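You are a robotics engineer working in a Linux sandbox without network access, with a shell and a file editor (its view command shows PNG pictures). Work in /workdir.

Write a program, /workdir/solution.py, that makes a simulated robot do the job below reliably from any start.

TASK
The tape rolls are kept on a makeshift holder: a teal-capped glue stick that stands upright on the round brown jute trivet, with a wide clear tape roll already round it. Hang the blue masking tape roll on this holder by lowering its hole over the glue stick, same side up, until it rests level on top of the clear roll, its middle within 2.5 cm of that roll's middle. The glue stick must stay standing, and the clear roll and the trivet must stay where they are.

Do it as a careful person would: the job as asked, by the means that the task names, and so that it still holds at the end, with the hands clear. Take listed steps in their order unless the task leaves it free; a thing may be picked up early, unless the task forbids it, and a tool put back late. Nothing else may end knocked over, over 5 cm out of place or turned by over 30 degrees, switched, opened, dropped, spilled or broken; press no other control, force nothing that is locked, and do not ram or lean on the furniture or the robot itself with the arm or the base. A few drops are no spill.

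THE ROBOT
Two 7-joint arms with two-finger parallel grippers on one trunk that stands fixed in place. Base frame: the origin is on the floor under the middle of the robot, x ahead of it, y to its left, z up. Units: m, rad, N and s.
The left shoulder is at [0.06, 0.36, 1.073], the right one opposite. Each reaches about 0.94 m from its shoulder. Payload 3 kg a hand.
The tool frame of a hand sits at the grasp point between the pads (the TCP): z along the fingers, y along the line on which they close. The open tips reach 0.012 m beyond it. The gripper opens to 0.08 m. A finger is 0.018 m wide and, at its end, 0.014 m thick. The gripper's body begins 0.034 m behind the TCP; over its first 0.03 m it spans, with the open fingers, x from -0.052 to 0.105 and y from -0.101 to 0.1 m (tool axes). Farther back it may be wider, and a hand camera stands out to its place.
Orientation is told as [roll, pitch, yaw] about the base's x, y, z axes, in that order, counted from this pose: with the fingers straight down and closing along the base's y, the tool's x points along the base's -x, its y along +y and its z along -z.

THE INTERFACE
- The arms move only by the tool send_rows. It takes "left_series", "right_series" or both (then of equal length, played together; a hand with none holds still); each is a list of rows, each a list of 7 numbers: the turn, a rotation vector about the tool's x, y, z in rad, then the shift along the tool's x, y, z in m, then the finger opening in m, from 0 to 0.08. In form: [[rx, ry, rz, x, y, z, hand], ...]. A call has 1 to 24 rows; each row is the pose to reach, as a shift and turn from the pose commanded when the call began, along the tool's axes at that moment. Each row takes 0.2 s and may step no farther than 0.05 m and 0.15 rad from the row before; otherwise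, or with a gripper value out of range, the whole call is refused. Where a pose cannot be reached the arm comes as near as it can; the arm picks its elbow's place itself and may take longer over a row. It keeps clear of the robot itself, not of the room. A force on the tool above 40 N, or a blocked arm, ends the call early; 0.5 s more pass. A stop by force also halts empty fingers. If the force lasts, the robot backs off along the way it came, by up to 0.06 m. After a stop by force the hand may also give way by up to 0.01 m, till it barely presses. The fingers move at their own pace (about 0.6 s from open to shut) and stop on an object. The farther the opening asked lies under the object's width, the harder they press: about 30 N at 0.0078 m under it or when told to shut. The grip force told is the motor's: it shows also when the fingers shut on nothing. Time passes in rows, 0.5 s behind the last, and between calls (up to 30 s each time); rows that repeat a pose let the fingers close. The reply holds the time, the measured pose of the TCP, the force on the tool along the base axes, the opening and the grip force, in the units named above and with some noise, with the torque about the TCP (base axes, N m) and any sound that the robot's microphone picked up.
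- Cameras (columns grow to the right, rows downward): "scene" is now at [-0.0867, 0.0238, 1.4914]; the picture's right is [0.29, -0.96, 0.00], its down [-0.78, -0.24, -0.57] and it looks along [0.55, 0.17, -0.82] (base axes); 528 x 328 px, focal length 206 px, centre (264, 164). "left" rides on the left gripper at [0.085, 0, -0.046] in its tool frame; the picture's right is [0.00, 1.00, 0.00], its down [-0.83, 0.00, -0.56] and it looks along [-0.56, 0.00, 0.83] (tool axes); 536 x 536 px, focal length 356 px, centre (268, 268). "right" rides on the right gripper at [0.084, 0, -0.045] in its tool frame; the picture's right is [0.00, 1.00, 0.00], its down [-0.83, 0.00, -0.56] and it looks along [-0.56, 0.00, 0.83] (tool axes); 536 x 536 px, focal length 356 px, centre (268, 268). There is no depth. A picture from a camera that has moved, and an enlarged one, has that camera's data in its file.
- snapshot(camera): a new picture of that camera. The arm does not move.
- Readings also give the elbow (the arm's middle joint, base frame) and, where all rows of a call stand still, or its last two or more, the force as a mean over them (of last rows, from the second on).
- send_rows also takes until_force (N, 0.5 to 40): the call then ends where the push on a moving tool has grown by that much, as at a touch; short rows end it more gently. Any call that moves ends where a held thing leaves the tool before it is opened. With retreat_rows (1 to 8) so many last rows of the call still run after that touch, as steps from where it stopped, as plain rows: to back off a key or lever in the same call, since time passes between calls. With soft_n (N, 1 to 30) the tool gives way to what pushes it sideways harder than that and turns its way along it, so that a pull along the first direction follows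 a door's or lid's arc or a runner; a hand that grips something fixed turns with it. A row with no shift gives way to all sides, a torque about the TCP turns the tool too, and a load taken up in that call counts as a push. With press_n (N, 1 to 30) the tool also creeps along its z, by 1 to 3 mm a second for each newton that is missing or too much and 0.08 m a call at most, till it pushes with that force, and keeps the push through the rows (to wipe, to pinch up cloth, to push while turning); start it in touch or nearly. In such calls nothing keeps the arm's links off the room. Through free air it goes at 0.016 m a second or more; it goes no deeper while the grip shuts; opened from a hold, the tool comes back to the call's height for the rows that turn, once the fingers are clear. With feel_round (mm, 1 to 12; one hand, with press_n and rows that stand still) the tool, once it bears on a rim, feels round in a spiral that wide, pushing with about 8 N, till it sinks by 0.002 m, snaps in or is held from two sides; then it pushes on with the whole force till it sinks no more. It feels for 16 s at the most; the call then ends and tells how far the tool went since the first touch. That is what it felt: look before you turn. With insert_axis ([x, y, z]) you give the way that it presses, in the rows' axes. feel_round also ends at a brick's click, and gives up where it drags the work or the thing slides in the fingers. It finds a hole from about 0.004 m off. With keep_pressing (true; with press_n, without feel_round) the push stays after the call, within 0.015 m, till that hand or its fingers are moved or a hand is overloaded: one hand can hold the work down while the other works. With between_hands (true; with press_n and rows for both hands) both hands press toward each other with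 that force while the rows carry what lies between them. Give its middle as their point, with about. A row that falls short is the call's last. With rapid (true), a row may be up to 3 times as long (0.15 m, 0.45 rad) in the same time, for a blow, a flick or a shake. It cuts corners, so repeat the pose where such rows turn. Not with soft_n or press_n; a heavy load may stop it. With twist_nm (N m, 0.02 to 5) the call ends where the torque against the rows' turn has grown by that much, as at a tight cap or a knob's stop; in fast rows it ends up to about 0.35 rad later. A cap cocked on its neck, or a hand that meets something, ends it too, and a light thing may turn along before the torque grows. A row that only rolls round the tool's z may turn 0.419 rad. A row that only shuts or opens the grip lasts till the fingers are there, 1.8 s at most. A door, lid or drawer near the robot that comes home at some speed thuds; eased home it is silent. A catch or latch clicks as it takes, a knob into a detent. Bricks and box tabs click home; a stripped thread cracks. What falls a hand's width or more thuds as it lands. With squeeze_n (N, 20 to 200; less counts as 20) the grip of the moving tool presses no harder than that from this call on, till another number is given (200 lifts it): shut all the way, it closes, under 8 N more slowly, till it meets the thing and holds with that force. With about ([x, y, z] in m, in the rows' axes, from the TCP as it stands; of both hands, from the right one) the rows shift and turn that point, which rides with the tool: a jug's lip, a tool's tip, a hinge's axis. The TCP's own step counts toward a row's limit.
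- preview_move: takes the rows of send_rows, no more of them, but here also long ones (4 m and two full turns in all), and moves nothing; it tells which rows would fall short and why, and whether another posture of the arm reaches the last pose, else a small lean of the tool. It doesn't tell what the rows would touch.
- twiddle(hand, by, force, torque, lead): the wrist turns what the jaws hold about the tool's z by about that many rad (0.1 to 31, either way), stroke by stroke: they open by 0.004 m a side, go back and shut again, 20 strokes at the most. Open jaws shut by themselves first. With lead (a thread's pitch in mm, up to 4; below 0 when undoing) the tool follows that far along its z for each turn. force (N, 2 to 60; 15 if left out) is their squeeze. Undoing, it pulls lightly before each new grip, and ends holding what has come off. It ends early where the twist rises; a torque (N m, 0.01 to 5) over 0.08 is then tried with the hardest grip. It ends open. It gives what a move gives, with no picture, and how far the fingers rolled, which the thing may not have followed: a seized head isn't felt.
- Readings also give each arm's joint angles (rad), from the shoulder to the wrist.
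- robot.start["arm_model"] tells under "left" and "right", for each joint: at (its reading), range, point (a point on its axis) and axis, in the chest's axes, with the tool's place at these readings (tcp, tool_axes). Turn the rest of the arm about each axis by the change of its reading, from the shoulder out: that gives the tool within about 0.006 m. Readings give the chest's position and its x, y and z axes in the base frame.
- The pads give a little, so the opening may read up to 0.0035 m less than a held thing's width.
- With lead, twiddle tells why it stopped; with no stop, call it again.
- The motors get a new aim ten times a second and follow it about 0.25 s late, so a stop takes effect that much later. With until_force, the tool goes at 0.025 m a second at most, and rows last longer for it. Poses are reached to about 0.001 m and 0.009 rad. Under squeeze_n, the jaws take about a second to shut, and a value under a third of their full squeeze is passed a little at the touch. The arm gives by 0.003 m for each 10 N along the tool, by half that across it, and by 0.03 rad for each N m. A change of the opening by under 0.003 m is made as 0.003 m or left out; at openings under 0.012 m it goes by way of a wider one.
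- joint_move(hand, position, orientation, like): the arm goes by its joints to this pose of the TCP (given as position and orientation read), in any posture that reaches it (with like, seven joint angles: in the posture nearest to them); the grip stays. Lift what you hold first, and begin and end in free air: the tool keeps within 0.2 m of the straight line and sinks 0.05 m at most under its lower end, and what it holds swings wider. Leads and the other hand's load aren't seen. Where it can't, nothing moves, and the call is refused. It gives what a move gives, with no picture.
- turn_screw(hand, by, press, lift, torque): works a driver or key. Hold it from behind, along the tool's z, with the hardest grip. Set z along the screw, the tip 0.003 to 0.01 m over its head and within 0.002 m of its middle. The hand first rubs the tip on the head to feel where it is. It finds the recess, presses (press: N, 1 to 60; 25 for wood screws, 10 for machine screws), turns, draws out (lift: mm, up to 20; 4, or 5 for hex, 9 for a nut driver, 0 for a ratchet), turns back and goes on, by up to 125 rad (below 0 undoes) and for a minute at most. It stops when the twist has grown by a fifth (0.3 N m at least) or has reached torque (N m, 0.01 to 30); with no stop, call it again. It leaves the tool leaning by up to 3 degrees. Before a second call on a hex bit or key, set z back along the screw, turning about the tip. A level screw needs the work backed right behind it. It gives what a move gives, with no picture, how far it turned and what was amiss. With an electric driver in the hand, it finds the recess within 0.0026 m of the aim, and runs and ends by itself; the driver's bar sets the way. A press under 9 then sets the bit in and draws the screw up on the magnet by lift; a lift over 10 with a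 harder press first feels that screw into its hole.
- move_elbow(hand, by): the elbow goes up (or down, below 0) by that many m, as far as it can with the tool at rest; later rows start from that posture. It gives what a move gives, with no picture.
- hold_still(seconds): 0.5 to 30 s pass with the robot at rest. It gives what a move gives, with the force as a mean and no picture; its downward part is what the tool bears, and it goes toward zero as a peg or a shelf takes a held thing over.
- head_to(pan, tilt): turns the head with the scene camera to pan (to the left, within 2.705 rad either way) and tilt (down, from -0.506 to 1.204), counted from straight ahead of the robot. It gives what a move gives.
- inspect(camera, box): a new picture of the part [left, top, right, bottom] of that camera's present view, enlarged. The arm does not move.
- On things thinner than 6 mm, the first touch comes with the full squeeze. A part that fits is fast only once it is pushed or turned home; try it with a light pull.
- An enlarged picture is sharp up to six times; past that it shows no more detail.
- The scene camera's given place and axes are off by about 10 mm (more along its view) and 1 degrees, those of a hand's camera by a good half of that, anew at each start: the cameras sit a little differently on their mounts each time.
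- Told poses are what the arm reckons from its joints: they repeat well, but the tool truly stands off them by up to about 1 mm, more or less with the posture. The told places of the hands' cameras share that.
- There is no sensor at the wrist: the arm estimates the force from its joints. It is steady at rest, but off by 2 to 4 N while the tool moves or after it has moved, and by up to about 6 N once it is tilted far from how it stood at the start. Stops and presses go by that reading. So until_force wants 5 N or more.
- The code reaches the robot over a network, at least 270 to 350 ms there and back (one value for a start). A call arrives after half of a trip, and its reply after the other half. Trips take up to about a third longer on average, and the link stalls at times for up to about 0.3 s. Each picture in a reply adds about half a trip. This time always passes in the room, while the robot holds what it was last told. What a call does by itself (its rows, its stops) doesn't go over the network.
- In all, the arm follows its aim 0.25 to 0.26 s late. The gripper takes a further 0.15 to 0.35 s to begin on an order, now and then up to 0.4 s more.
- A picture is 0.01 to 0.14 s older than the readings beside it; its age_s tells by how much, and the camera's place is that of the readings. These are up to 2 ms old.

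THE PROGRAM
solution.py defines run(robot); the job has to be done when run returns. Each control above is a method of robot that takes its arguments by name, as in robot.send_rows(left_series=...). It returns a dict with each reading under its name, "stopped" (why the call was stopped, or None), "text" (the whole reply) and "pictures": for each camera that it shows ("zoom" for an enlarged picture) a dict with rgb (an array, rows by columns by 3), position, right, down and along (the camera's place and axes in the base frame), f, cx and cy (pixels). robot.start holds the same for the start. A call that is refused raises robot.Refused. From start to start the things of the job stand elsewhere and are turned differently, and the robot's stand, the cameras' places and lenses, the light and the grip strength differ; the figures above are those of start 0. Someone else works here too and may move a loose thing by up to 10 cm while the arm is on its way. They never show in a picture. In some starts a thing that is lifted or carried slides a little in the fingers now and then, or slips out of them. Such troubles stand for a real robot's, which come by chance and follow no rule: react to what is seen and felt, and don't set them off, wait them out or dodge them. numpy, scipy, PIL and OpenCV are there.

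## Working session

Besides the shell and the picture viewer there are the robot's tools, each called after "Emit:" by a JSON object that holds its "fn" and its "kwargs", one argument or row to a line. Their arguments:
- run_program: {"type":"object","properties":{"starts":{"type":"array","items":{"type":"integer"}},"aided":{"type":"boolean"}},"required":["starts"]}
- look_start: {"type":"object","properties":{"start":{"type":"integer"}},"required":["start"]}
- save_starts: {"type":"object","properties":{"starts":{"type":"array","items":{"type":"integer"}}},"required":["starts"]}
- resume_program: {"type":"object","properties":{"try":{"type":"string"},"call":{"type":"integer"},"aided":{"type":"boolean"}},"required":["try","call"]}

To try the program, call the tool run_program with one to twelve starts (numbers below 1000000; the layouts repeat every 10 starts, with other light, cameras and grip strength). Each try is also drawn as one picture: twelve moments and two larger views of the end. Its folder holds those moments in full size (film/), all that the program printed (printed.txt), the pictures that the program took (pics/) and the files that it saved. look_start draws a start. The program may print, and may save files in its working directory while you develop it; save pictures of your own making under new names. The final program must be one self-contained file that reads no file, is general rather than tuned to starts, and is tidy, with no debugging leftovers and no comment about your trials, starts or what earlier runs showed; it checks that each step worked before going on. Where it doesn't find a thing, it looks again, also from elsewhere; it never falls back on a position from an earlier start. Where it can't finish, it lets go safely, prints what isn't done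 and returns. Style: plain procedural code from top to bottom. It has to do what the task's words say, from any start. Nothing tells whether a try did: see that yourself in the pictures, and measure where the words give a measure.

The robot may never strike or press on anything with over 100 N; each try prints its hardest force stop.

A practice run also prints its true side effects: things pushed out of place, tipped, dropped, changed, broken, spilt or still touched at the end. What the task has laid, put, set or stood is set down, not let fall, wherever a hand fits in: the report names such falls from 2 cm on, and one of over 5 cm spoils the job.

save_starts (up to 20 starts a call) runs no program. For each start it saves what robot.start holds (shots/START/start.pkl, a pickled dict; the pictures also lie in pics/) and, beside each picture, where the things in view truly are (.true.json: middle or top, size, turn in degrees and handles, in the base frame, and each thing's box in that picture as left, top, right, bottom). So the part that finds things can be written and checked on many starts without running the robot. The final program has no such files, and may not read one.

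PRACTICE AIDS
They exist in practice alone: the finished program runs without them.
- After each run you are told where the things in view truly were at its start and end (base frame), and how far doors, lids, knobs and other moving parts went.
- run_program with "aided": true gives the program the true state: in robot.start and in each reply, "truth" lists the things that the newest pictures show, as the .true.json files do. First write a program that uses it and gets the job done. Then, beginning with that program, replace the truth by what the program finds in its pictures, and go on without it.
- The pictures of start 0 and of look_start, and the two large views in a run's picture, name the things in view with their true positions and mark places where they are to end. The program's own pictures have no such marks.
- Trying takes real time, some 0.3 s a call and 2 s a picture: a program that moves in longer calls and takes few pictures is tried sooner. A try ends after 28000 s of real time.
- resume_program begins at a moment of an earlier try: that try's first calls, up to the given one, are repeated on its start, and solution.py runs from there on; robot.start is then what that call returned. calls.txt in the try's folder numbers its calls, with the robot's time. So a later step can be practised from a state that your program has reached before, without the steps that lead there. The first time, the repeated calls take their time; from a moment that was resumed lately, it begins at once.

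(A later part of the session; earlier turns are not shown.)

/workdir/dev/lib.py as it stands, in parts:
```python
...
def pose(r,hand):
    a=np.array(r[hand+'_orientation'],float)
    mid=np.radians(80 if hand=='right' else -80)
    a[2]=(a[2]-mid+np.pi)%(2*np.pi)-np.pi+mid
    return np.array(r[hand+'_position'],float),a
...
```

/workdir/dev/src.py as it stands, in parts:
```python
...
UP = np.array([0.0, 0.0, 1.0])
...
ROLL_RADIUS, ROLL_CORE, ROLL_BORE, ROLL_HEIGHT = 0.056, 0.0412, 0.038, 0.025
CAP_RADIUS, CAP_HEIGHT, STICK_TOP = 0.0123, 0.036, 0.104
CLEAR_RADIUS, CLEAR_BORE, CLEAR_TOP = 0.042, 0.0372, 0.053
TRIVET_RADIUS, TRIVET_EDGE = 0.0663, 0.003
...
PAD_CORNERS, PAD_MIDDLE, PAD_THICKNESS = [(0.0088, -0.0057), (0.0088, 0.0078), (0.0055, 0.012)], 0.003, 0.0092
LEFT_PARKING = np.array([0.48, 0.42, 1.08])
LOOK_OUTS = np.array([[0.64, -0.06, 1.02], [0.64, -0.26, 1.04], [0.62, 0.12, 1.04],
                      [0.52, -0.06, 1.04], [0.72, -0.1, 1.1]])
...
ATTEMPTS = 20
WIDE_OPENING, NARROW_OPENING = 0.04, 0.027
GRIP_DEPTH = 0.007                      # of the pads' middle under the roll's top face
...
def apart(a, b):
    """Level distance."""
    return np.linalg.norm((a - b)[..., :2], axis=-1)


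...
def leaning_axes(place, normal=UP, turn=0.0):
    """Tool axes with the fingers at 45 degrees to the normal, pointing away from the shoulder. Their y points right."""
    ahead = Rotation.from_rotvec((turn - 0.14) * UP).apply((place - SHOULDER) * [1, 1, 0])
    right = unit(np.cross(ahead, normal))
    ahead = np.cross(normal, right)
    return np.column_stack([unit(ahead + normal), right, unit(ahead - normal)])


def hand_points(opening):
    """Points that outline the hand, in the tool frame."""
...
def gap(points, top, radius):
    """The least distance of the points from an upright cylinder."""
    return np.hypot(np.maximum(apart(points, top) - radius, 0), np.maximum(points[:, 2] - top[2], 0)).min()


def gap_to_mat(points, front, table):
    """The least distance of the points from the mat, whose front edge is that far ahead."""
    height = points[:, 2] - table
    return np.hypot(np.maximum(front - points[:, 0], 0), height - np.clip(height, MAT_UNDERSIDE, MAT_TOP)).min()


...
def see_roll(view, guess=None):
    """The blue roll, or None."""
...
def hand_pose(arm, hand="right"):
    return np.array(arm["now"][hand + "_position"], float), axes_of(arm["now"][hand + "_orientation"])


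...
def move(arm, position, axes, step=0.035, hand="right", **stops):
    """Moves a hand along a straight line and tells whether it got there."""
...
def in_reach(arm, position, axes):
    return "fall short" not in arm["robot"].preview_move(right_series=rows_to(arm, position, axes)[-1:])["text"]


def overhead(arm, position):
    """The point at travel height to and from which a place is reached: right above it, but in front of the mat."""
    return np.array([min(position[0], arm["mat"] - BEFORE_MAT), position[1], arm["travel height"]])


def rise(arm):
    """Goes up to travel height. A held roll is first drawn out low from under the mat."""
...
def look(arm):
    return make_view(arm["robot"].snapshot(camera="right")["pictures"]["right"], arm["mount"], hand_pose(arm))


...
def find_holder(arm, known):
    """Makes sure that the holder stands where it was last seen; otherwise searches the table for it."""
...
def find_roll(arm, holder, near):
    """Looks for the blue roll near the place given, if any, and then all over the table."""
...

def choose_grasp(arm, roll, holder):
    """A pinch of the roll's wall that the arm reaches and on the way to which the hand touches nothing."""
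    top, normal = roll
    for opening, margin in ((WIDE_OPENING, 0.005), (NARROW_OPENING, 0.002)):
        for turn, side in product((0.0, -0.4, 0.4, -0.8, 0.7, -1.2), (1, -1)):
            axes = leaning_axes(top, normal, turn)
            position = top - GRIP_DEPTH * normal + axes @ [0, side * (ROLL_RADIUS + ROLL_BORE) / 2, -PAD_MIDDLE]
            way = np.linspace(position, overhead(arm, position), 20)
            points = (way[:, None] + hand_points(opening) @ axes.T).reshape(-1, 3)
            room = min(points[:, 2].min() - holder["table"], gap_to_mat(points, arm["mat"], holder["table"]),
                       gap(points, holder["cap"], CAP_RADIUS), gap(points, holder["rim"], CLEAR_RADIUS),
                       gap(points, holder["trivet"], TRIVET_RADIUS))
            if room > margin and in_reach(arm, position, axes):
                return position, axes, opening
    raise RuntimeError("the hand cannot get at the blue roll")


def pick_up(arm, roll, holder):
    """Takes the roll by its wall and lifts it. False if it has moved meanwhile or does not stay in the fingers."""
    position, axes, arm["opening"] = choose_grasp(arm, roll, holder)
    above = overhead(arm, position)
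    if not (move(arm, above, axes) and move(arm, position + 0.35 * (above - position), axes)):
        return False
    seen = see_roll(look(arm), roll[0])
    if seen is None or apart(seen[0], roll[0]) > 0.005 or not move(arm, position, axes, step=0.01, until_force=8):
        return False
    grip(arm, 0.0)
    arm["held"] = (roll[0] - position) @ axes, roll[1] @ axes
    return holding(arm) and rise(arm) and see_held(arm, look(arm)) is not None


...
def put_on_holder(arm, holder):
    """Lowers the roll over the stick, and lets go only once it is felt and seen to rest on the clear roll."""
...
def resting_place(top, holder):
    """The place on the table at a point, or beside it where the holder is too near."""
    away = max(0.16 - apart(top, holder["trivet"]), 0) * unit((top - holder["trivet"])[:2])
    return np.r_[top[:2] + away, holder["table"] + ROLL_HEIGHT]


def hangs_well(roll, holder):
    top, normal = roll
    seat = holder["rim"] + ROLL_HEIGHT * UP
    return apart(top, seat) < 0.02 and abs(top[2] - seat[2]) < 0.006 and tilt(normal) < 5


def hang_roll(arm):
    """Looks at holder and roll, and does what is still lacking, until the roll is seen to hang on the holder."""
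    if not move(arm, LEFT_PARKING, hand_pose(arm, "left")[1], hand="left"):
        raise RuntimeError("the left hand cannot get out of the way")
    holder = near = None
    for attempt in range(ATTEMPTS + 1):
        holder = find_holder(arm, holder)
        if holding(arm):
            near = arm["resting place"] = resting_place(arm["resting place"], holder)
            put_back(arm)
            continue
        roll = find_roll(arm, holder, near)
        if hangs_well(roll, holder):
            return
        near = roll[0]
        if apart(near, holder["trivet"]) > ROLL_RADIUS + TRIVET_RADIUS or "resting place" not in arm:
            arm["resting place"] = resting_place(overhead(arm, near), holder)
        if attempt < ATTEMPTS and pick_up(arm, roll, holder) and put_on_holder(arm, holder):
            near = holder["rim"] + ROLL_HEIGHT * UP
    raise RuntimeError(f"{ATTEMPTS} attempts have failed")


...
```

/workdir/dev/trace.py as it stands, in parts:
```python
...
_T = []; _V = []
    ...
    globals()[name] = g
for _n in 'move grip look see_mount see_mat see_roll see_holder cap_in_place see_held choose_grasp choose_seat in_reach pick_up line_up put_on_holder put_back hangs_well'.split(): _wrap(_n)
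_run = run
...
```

```bash
cd /workdir && python3 - <<'E'
s=open('dev/src.py').read()
def rep(a,b):
    global s
    assert s.count(a)==1,(s.count(a),a)
    s=s.replace(a,b)
def between(a,b,new):
    global s
    i=s.index(a); j=s.index(b,i); s=s[:i]+new+s[j:]
between('def choose_grasp(','    above = overhead(arm, position)','''def room_for_hand(arm, holder, position, axes, opening):
    """How near the hand comes to table, mat and holder on its way down to a pose."""
    way = np.linspace(position, overhead(arm, position), 20)
    points = (way[:, None] + hand_points(opening) @ axes.T).reshape(-1, 3)
    return min(points[:, 2].min() - holder["table"], gap_to_mat(points, arm["mat"], holder["table"]),
               gap(points, holder["cap"], CAP_RADIUS), gap(points, holder["rim"], CLEAR_RADIUS),
               gap(points, holder["trivet"], TRIVET_RADIUS))


def choose_grasp(arm, roll, holder):
    """Position, axes and opening for a pinch of the roll's wall that is in reach and has room, or None."""
    top, normal = roll
    for opening, margin in ((WIDE_OPENING, 0.005), (NARROW_OPENING, 0.002)):
        for turn, side in product((0.0, -0.4, 0.4, -0.8, 0.7, -1.2), (1, -1)):
            axes = leaning_axes(top, normal, turn)
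            position = top - GRIP_DEPTH * normal + axes @ [0, side * (ROLL_RADIUS + ROLL_BORE) / 2, -PAD_MIDDLE]
            if room_for_hand(arm, holder, position, axes, opening) > margin and in_reach(arm, position, axes):
                return position, axes, opening
    return None


def draw_nearer(arm, roll, holder):
    """Drags a roll that lies too far back for a grasp toward the robot, with the fingertips on its near side."""
    top, axes = roll[0], leaning_axes(roll[0])
    back = 0.05 * np.cross(axes[:, 1], UP)
    touch = top + back + 0.012 * UP
    arm["opening"] = 0.012
    if not (off_holder(top, holder) and off_holder(top + back, holder) and in_reach(arm, touch, axes)
            and room_for_hand(arm, holder, touch, axes, arm["opening"]) > 0.002):
        raise RuntimeError("the hand cannot get at the blue roll")
    if move(arm, overhead(arm, touch), axes) and move(arm, touch + 0.01 * UP, axes):
        move(arm, touch - 0.005 * UP, axes, step=0.003, until_force=5)
        move(arm, hand_pose(arm)[0] + back - 0.002 * UP, axes, step=0.012)


def pick_up(arm, roll, grasp):
    """Takes the roll by its wall and lifts it. False if it has moved meanwhile or does not stay in the fingers."""
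    position, axes, arm["opening"] = grasp
''')
rep('''def hangs_well(''','''def off_holder(top, holder):
    return apart(top, holder["trivet"]) > ROLL_RADIUS + TRIVET_RADIUS


def hangs_well(''')
between('''        near = roll[0]
        if apart(near''','''    raise RuntimeError(f"{ATTEMPTS}''','''        if attempt == ATTEMPTS:
            break
        near = roll[0]
        if off_holder(near, holder) or "resting place" not in arm:
            arm["resting place"] = resting_place(overhead(arm, near), holder)
        grasp = choose_grasp(arm, roll, holder)
        if grasp is None:
            draw_nearer(arm, roll, holder)
        elif pick_up(arm, roll, grasp) and put_on_holder(arm, holder):
            near = holder["rim"] + ROLL_HEIGHT * UP
''')
open('dev/src.py','w').write(s)
E
sed -i "s/choose_grasp choose_seat/choose_grasp draw_nearer choose_seat/" dev/trace.py
cat > dev/prelude2.py <<'E'


# ---- practice prelude: pushes the roll far back first
_real = run
class _Later:
    def __init__(s, robot, now): s.r = robot; s.start = now; s.Refused = robot.Refused
    def __getattr__(s, k): return getattr(s.r, k)
def run(robot):
    arm = {"robot": robot, "now": robot.start, "opening": 0.08, "mount": np.zeros(6), "travel height": 0.0, "mat": np.inf}
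    move(arm, LEFT_PARKING, hand_pose(arm, "left")[1], hand="left")
    holder = find_holder(arm, None); near = None
    far = min(0.98, holder['rim'][0] + 0.175)
    for _ in range(5):
        roll = find_roll(arm, holder, near); near = roll[0]
        if near[0] > far - 0.006: break
        a = leaning_axes(near); ahead = np.cross(UP, a[:, 1]); arm['opening'] = 0.02
        p = near - 0.09 * ahead - 0.005 * UP
        move(arm, overhead(arm, p), a); move(arm, p, a)
        if apart(see_roll(look(arm), near) [0] if see_roll(look(arm), near) else p, near) > 0.006: continue
        d = min(0.11, far - near[0])
        move(arm, p + ahead * (0.026 + d / ahead[0]), a, step=0.01); near = near + d * ahead
    rise(arm); arm['opening'] = 0.08; move(arm, np.array([.58, -.2, 1.0]), leaning_axes(LOOK_OUTS[0]))
    _T.append(f'======== prelude over, roll at {near}'); print('roll pushed to', near.round(3))
    _real(_Later(robot, arm['now']))
E
cat dev/src.py dev/trace.py dev/prelude2.py > solution.py; python3 -c "import solution"
```

```text
(no output)
```

Emit:
{"fn": "run_program", "kwargs": {
  "starts": [1,11,3],
  "aided": true
}}

```text
start 1: the program ran to its end; ended at 356 s after 272 calls; force stops 0; side effects: none; picture: runs/009_start1/film.png
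truly, at the start (base frame, m): masking tape middle [0.882, -0.151, 0.772], turned 151.0 degrees; wide tape roll middle [0.83, 0.05, 0.79], turned -90.0 degrees; glue stick cap middle [0.83, 0.05, 0.849], turned -90.0 degrees; glue stick middle [0.83, 0.05, 0.808], turned -90.0 degrees; round jute trivet middle [0.83, 0.05, 0.763], turned -90.0 degrees; pen stand with a star middle [1.009, 0.292, 0.802], turned -114.0 degrees
truly, at the end (base frame, m): masking tape middle [0.829, 0.041, 0.825], turned 167.0 degrees; wide tape roll middle [0.83, 0.05, 0.79], turned -90.0 degrees; glue stick cap middle [0.83, 0.05, 0.849], turned -90.0 degrees; glue stick middle [0.83, 0.05, 0.808], turned -90.0 degrees; round jute trivet middle [0.83, 0.05, 0.763], turned -90.0 degrees
roll pushed to [ 0.983 -0.143  0.784]
Done: the blue roll rests level on the clear roll, round the standing glue stick.

start 11: the program ran to its end; ended at 142 s after 100 calls; force stops 0; side effects: none; picture: runs/009_start11/film.png
truly, at the start (base frame, m): masking tape middle [0.882, -0.151, 0.772], turned 151.0 degrees; wide tape roll middle [0.83, 0.05, 0.79], turned -90.0 degrees; glue stick cap middle [0.83, 0.05, 0.849], turned -90.0 degrees; glue stick middle [0.83, 0.05, 0.808], turned -90.0 degrees; round jute trivet middle [0.83, 0.05, 0.763], turned -90.0 degrees
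truly, at the end (base frame, m): masking tape middle [0.83, 0.042, 0.825], turned 165.0 degrees; wide tape roll middle [0.83, 0.05, 0.79], turned -90.0 degrees; glue stick cap middle [0.83, 0.05, 0.849], turned -90.0 degrees; glue stick middle [0.83, 0.05, 0.808], turned -90.0 degrees; round jute trivet middle [0.83, 0.05, 0.763], turned -90.0 degrees
roll pushed to [ 0.986 -0.139  0.784]
Done: the blue roll rests level on the clear roll, round the standing glue stick.

start 3: the program ran to its end; ended at 116 s after 80 calls; force stops 1, the hardest at 42 N; side effects: none; picture: runs/009_start3/film.png
truly, at the start (base frame, m): masking tape middle [0.769, -0.158, 0.772], turned -131.0 degrees; wide tape roll middle [0.73, 0.05, 0.79], turned -90.0 degrees; white tape liner middle [0.935, -0.343, 0.832], its own corners [[0.941, -0.319, 0.831], [0.899, -0.392, 0.829], [0.918, -0.377, 0.831], [0.977, -0.305, 0.838]], 100% lying open; glue stick cap middle [0.73, 0.05, 0.849], turned -90.0 degrees; white tape liner middle [0.971, -0.31, 0.835], its own corners [[0.941, -0.272, 0.835], [0.991, -0.351, 0.83], [1.0, -0.346, 0.834], [0.964, -0.285, 0.84]], 100% lying open; glue stick middle [0.73, 0.05, 0.808], turned -90.0 degrees; white tape liner middle [0.987, -0.268, 0.839], its own corners [[0.986, -0.234, 0.838], [0.97, -0.296, 0.837], [0.992, -0.279, 0.838], [0.992, -0.232, 0.838]], 100% lying open; white tape liner middle [0.988, -0.344, 0.831], its own corners [[0.984, -0.336, 0.831], [0.966, -0.362, 0.831], [1.015, -0.342, 0.832], [1.016, -0.332, 0.83]], 100% lying open; craft stick middle [0.995, -0.291, 0.831], turned -40.0 degrees; bead middle [0.987, -0.387, 0.835], turned -140.0 degrees; craft stick middle [1.002, -0.241, 0.838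], turned -81.0 degrees; craft stick middle [1.005, -0.252, 0.84], turned -168.0 degrees; bead box lid middle [1.006, -0.381, 0.857], turned to -0.0 degrees (shut 0.0, open 150.0); round jute trivet middle [0.73, 0.05, 0.763], turned -90.0 degrees; bead middle [1.01, -0.354, 0.835], turned -140.0 degrees; clear bead box middle [1.006, -0.381, 0.842], turned -140.0 degrees
truly, at the end (base frame, m): masking tape middle [0.723, 0.055, 0.825], turned -134.0 degrees; wide tape roll middle [0.72, 0.055, 0.79], turned -98.0 degrees; glue stick cap middle [0.73, 0.05, 0.849], turned -90.0 degrees; glue stick middle [0.73, 0.05, 0.808], turned -90.0 degrees; round jute trivet middle [0.73, 0.05, 0.763], turned -90.0 degrees; wood chip middle [0.91, -0.07, 0.838], turned -115.0 degrees; wood chip middle [1.0, -0.11, 0.838], turned -15.0 degrees; green turf mat middle [1.028, -0.037, 0.833], turned -90.0 degrees; striped stick panel middle [1.045, -0.012, 0.93], turned -86.0 degrees; craft stick middle [1.01, -0.164, 0.842], turned -132.0 degrees; stick house frame middle [1.045, -0.012, 0.915], turned -86.0 degrees; craft stick middle [1.035, -0.138, 0.838], turned -131.0 degrees
truly, parts that move: bead box lid turns from 0 (shut) to 150 (open) degrees: -0 at the start, -0 to -0 on the way, -0 at the end
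roll pushed to [ 0.904 -0.12   0.785]
Done: the blue roll rests level on the clear roll, round the standing glue stick.
```

```bash
cd /workdir; echo START3; grep -v "^look\|^choose_seat" runs/009_start3/trace.txt | sed -n '/=====/,$p' | cut -c1-250 | tail -n +8; echo START1; sed -n '/=====/,$p' runs/009_start1/trace.txt | grep -v "^look\|^choose_seat\|in_reach -> False\|see_mat\|hangs_well" | cut -c1-170 | sed -n '8,50p'
```

```text
START3
move -> True goal [0.64, -0.06, 1.02] t=78.7 at [0.6401, -0.0596, 1.0196] w=0.08 F=[-0.6, -1.0, -0.3] 
see_roll -> ([0.8941, -0.1175, 0.7848] [0.003, 0.0063, 1.0])
move -> True goal [0.817, -0.1437, 0.9148] t=81.7 at [0.8174, -0.1443, 0.9146] w=0.08 F=[-1.1, 0.1, -0.2] 
see_mat -> 0.8874
see_roll -> ([0.8938, -0.1171, 0.7835] [0.0303, -0.0078, 0.9995])
hangs_well -> False
in_reach -> True
choose_grasp -> ([0.8848, -0.0708, 0.7792]  0.0400)
move -> True goal [0.7874, -0.0708, 0.9096] t=84.2 at [0.7874, -0.0708, 0.9103] w=0.0399 F=[-0.6, -0.6, 0.2] 
move -> True goal [0.8507, -0.0708, 0.8249] t=85.8 at [0.8502, -0.0704, 0.8251] w=0.0399 F=[-1.4, -0.5, -0.1] 
see_roll -> ([0.8943, -0.1163, 0.7854] [0.0103, 0.0008, 0.9999])
move -> True goal [0.8848, -0.0708, 0.7792] t=90.2 at [0.8846, -0.0718, 0.7789] w=0.0399 F=[0.4, 0.6, 1.4] 
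grip -> None goal 0.0000 t=91.8 at [0.8845, -0.0717, 0.7789] w=0.0181 F=[-0.2, 0.2, 1.3] 
move -> True goal [0.7874, -0.0717, 0.7939] t=94.0 at [0.7873, -0.072, 0.7942] w=0.0181 F=[1.6, 0.3, -1.7] 
move -> True goal [0.7874, -0.0717, 0.9096] t=96.0 at [0.788, -0.0714, 0.9089] w=0.0181 F=[0.2, 0.8, -1.8] 
see_roll -> ([0.7972, -0.1153, 0.9154] [0.0024, -0.0081, 1.0])
see_held -> ([0.7972, -0.1153, 0.9154] [0.0024, -0.0081, 1.0])([0.0068, 0.0447, -0.0031] [0.6869, -0.0003, -0.7267])
pick_up -> True
move -> True goal [0.7018, 0.0954, 0.9077] t=99.1 at [0.7026, 0.096, 0.9072] w=0.0181 F=[0.4, 0.2, -1.5] 
see_roll -> ([0.7233, 0.0564, 0.9147] [0.0036, 0.0042, 1.0])
see_held -> ([0.7233, 0.0564, 0.9147] [0.0036, 0.0042, 1.0])([0.0073, 0.0446, -0.0033] [0.6882, 0.0005, -0.7256])
cap_in_place -> True[0.7296, 0.0504, 0.8636]
line_up -> [0.7226, 0.0557, 0.8376]
move -> True goal [0.7016, 0.0952, 0.8442] t=101.2 at [0.7014, 0.0956, 0.8453] w=0.0181 F=[-0.9, -1.2, -1.3] 
see_roll -> ([0.7227, 0.0554, 0.852] [-0.0011, 0.0008, 1.0])
see_held -> ([0.7227, 0.0554, 0.852] [-0.0011, 0.0008, 1.0])([0.0068, 0.0455, -0.0028] [0.6906, 0.0003, -0.7233])
line_up -> [0.7226, 0.0557, 0.8376]
move -> False goal [0.7013, 0.096, 0.8249] t=104.0 at [0.7012, 0.0959, 0.8315] w=0.0181 F=[-0.2, 0.0, 0.5] stopped in row 7 (right hand): the force on the tool changed by as much as was asked; the commanded pose now lies on the row's line, as far alo
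see_roll -> ([0.7224, 0.056, 0.8385] [-0.0001, 0.0, 1.0])
see_held -> ([0.7224, 0.056, 0.8385] [-0.0001, 0.0, 1.0])([0.007, 0.0451, -0.0029] [0.6896, 0.0014, -0.7242])
hangs_well -> True
grip -> None goal 0.0261 t=106.2 at [0.7013, 0.0959, 0.8316] w=0.0262 F=[0.2, 0.0, 0.4] 
put_on_holder -> True
move -> True goal [0.7013, 0.0959, 0.9096] t=107.8 at [0.701, 0.0951, 0.9098] w=0.0262 F=[0.2, 1.2, -1.1] 
move -> True goal [0.6183, -0.0198, 0.9336] t=110.4 at [0.6188, -0.0178, 0.9328] w=0.0262 F=[0.2, -0.4, -0.2] 
cap_in_place -> True[0.7288, 0.0498, 0.8636]
move -> True goal [0.6621, 0.0043, 0.9676] t=112.9 at [0.6621, 0.0026, 0.9681] w=0.0262 F=[-0.4, -0.1, -0.9] 
see_mat -> 0.8916
see_roll -> ([0.7223, 0.0549, 0.837] [0.0058, 0.0066, 1.0])
hangs_well -> True
move -> True goal [0.64, -0.06, 1.02] t=115.6 at [0.6395, -0.0589, 1.0199] w=0.0262 F=[-0.7, 0.3, 0.5] 
START1
move -> True goal [0.64, -0.06, 1.02] t=44.4 at [0.6413, -0.0606, 1.0197] w=0.08 F=[-2.0, 3.1, -0.9] 
see_roll -> ([0.9847, -0.1433, 0.7849] [0.0023, 0.0159, 0.9999])
move -> True goal [0.9063, -0.1655, 0.9149] t=48.0 at [0.906, -0.1651, 0.9146] w=0.08 F=[-2.9, 1.9, -2.1] 
see_roll -> ([0.9831, -0.1425, 0.7838] [0.0032, 0.0164, 0.9999])
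choose_grasp -> None
in_reach -> True
move -> True goal [0.8863, -0.147, 0.9084] t=55.2 at [0.8868, -0.1471, 0.9094] w=0.0118 F=[-1.6, 3.1, -0.9] 
move -> True goal [0.9333, -0.147, 0.8058] t=57.1 at [0.9329, -0.1475, 0.8053] w=0.0118 F=[-2.3, 2.5, -1.4] 
move -> False goal [0.9333, -0.147, 0.7908] t=58.9 at [0.9333, -0.1469, 0.7994] w=0.0118 F=[-1.8, 3.0, -1.0] stopped in row 5 (right hand): the force on the tool changed 
move -> True goal [0.8835, -0.1515, 0.7974] t=60.8 at [0.8837, -0.1515, 0.7968] w=0.0118 F=[-2.0, 2.4, -0.8] 
draw_nearer -> None
move -> True goal [0.8837, -0.1515, 0.9084] t=62.9 at [0.8842, -0.1515, 0.908] w=0.0118 F=[-1.8, 3.8, -2.8] 
move -> True goal [0.7122, -0.0136, 0.9324] t=65.3 at [0.7118, -0.0138, 0.9342] w=0.0118 F=[-1.3, 2.7, -1.3] 
cap_in_place -> True[0.8273, 0.0496, 0.8624]
move -> True goal [0.9048, -0.1647, 0.9138] t=69.3 at [0.9059, -0.1637, 0.9145] w=0.0118 F=[-3.2, 2.3, -2.1] 
see_roll -> ([0.9825, -0.1408, 0.7838] [0.004, 0.017, 0.9998])
choose_grasp -> None
in_reach -> True
move -> True goal [0.8868, -0.1454, 0.9084] t=76.4 at [0.8869, -0.1468, 0.9067] w=0.0118 F=[-2.2, 3.1, -1.0] 
move -> True goal [0.9327, -0.1454, 0.8058] t=78.3 at [0.9326, -0.1457, 0.8049] w=0.0118 F=[-2.3, 3.6, -2.4] 
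move -> False goal [0.9327, -0.1454, 0.7908] t=80.3 at [0.9327, -0.1459, 0.7993] w=0.0118 F=[-1.7, 2.1, -0.4] stopped in row 5 (right hand): the force on the tool changed
move -> True goal [0.8829, -0.1506, 0.7973] t=83.2 at [0.8834, -0.1504, 0.7983] w=0.0118 F=[-3.2, 1.8, -1.7] 
draw_nearer -> None
move -> True goal [0.8834, -0.1504, 0.9084] t=85.3 at [0.8823, -0.1494, 0.9083] w=0.0118 F=[-1.8, 2.9, -3.3] 
move -> True goal [0.7121, -0.0138, 0.9324] t=87.7 at [0.7124, -0.0137, 0.9319] w=0.0118 F=[-1.4, 1.9, -0.9] 
cap_in_place -> True[0.8276, 0.0495, 0.8624]
move -> True goal [0.9042, -0.1632, 0.9138] t=90.8 at [0.9047, -0.1633, 0.9136] w=0.0118 F=[-3.7, 3.5, -1.4] 
see_roll -> ([0.9813, -0.1389, 0.7837] [0.0054, 0.0146, 0.9999])
choose_grasp -> None
in_reach -> True
move -> True goal [0.8867, -0.1436, 0.9084] t=97.4 at [0.8864, -0.143, 0.9088] w=0.0118 F=[-2.6, 2.7, -0.1] 
move -> True goal [0.9315, -0.1436, 0.8057] t=99.5 at [0.9317, -0.1441, 0.8054] w=0.0118 F=[-2.6, 3.2, -1.4] 
move -> False goal [0.9315, -0.1436, 0.7907] t=101.4 at [0.932, -0.1437, 0.7993] w=0.0118 F=[-3.1, 2.9, -0.3] stopped in row 5 (right hand): the force on the tool changed
move -> True goal [0.8822, -0.1485, 0.7973] t=103.3 at [0.8822, -0.1482, 0.7971] w=0.0118 F=[-2.0, 4.0, -2.1] 
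draw_nearer -> None
move -> True goal [0.8822, -0.1482, 0.9084] t=105.4 at [0.8819, -0.1488, 0.9081] w=0.0118 F=[-1.6, 2.9, -1.6] 
move -> True goal [0.7124, -0.0139, 0.9324] t=107.7 at [0.7128, -0.0136, 0.9346] w=0.0118 F=[-2.1, 3.2, -0.6] 
cap_in_place -> True[0.8276, 0.0495, 0.8624]
move -> True goal [0.9031, -0.1614, 0.9137] t=110.7 at [0.9039, -0.1603, 0.9114] w=0.0118 F=[-2.7, 3.1, -1.9] 
see_roll -> ([0.9809, -0.138, 0.7837] [0.0054, 0.0162, 0.9999])
choose_grasp -> None
in_reach -> True
move -> True goal [0.8869, -0.1428, 0.9084] t=116.6 at [0.888, -0.1434, 0.9082] w=0.0118 F=[-0.9, 2.7, -1.9] 
```

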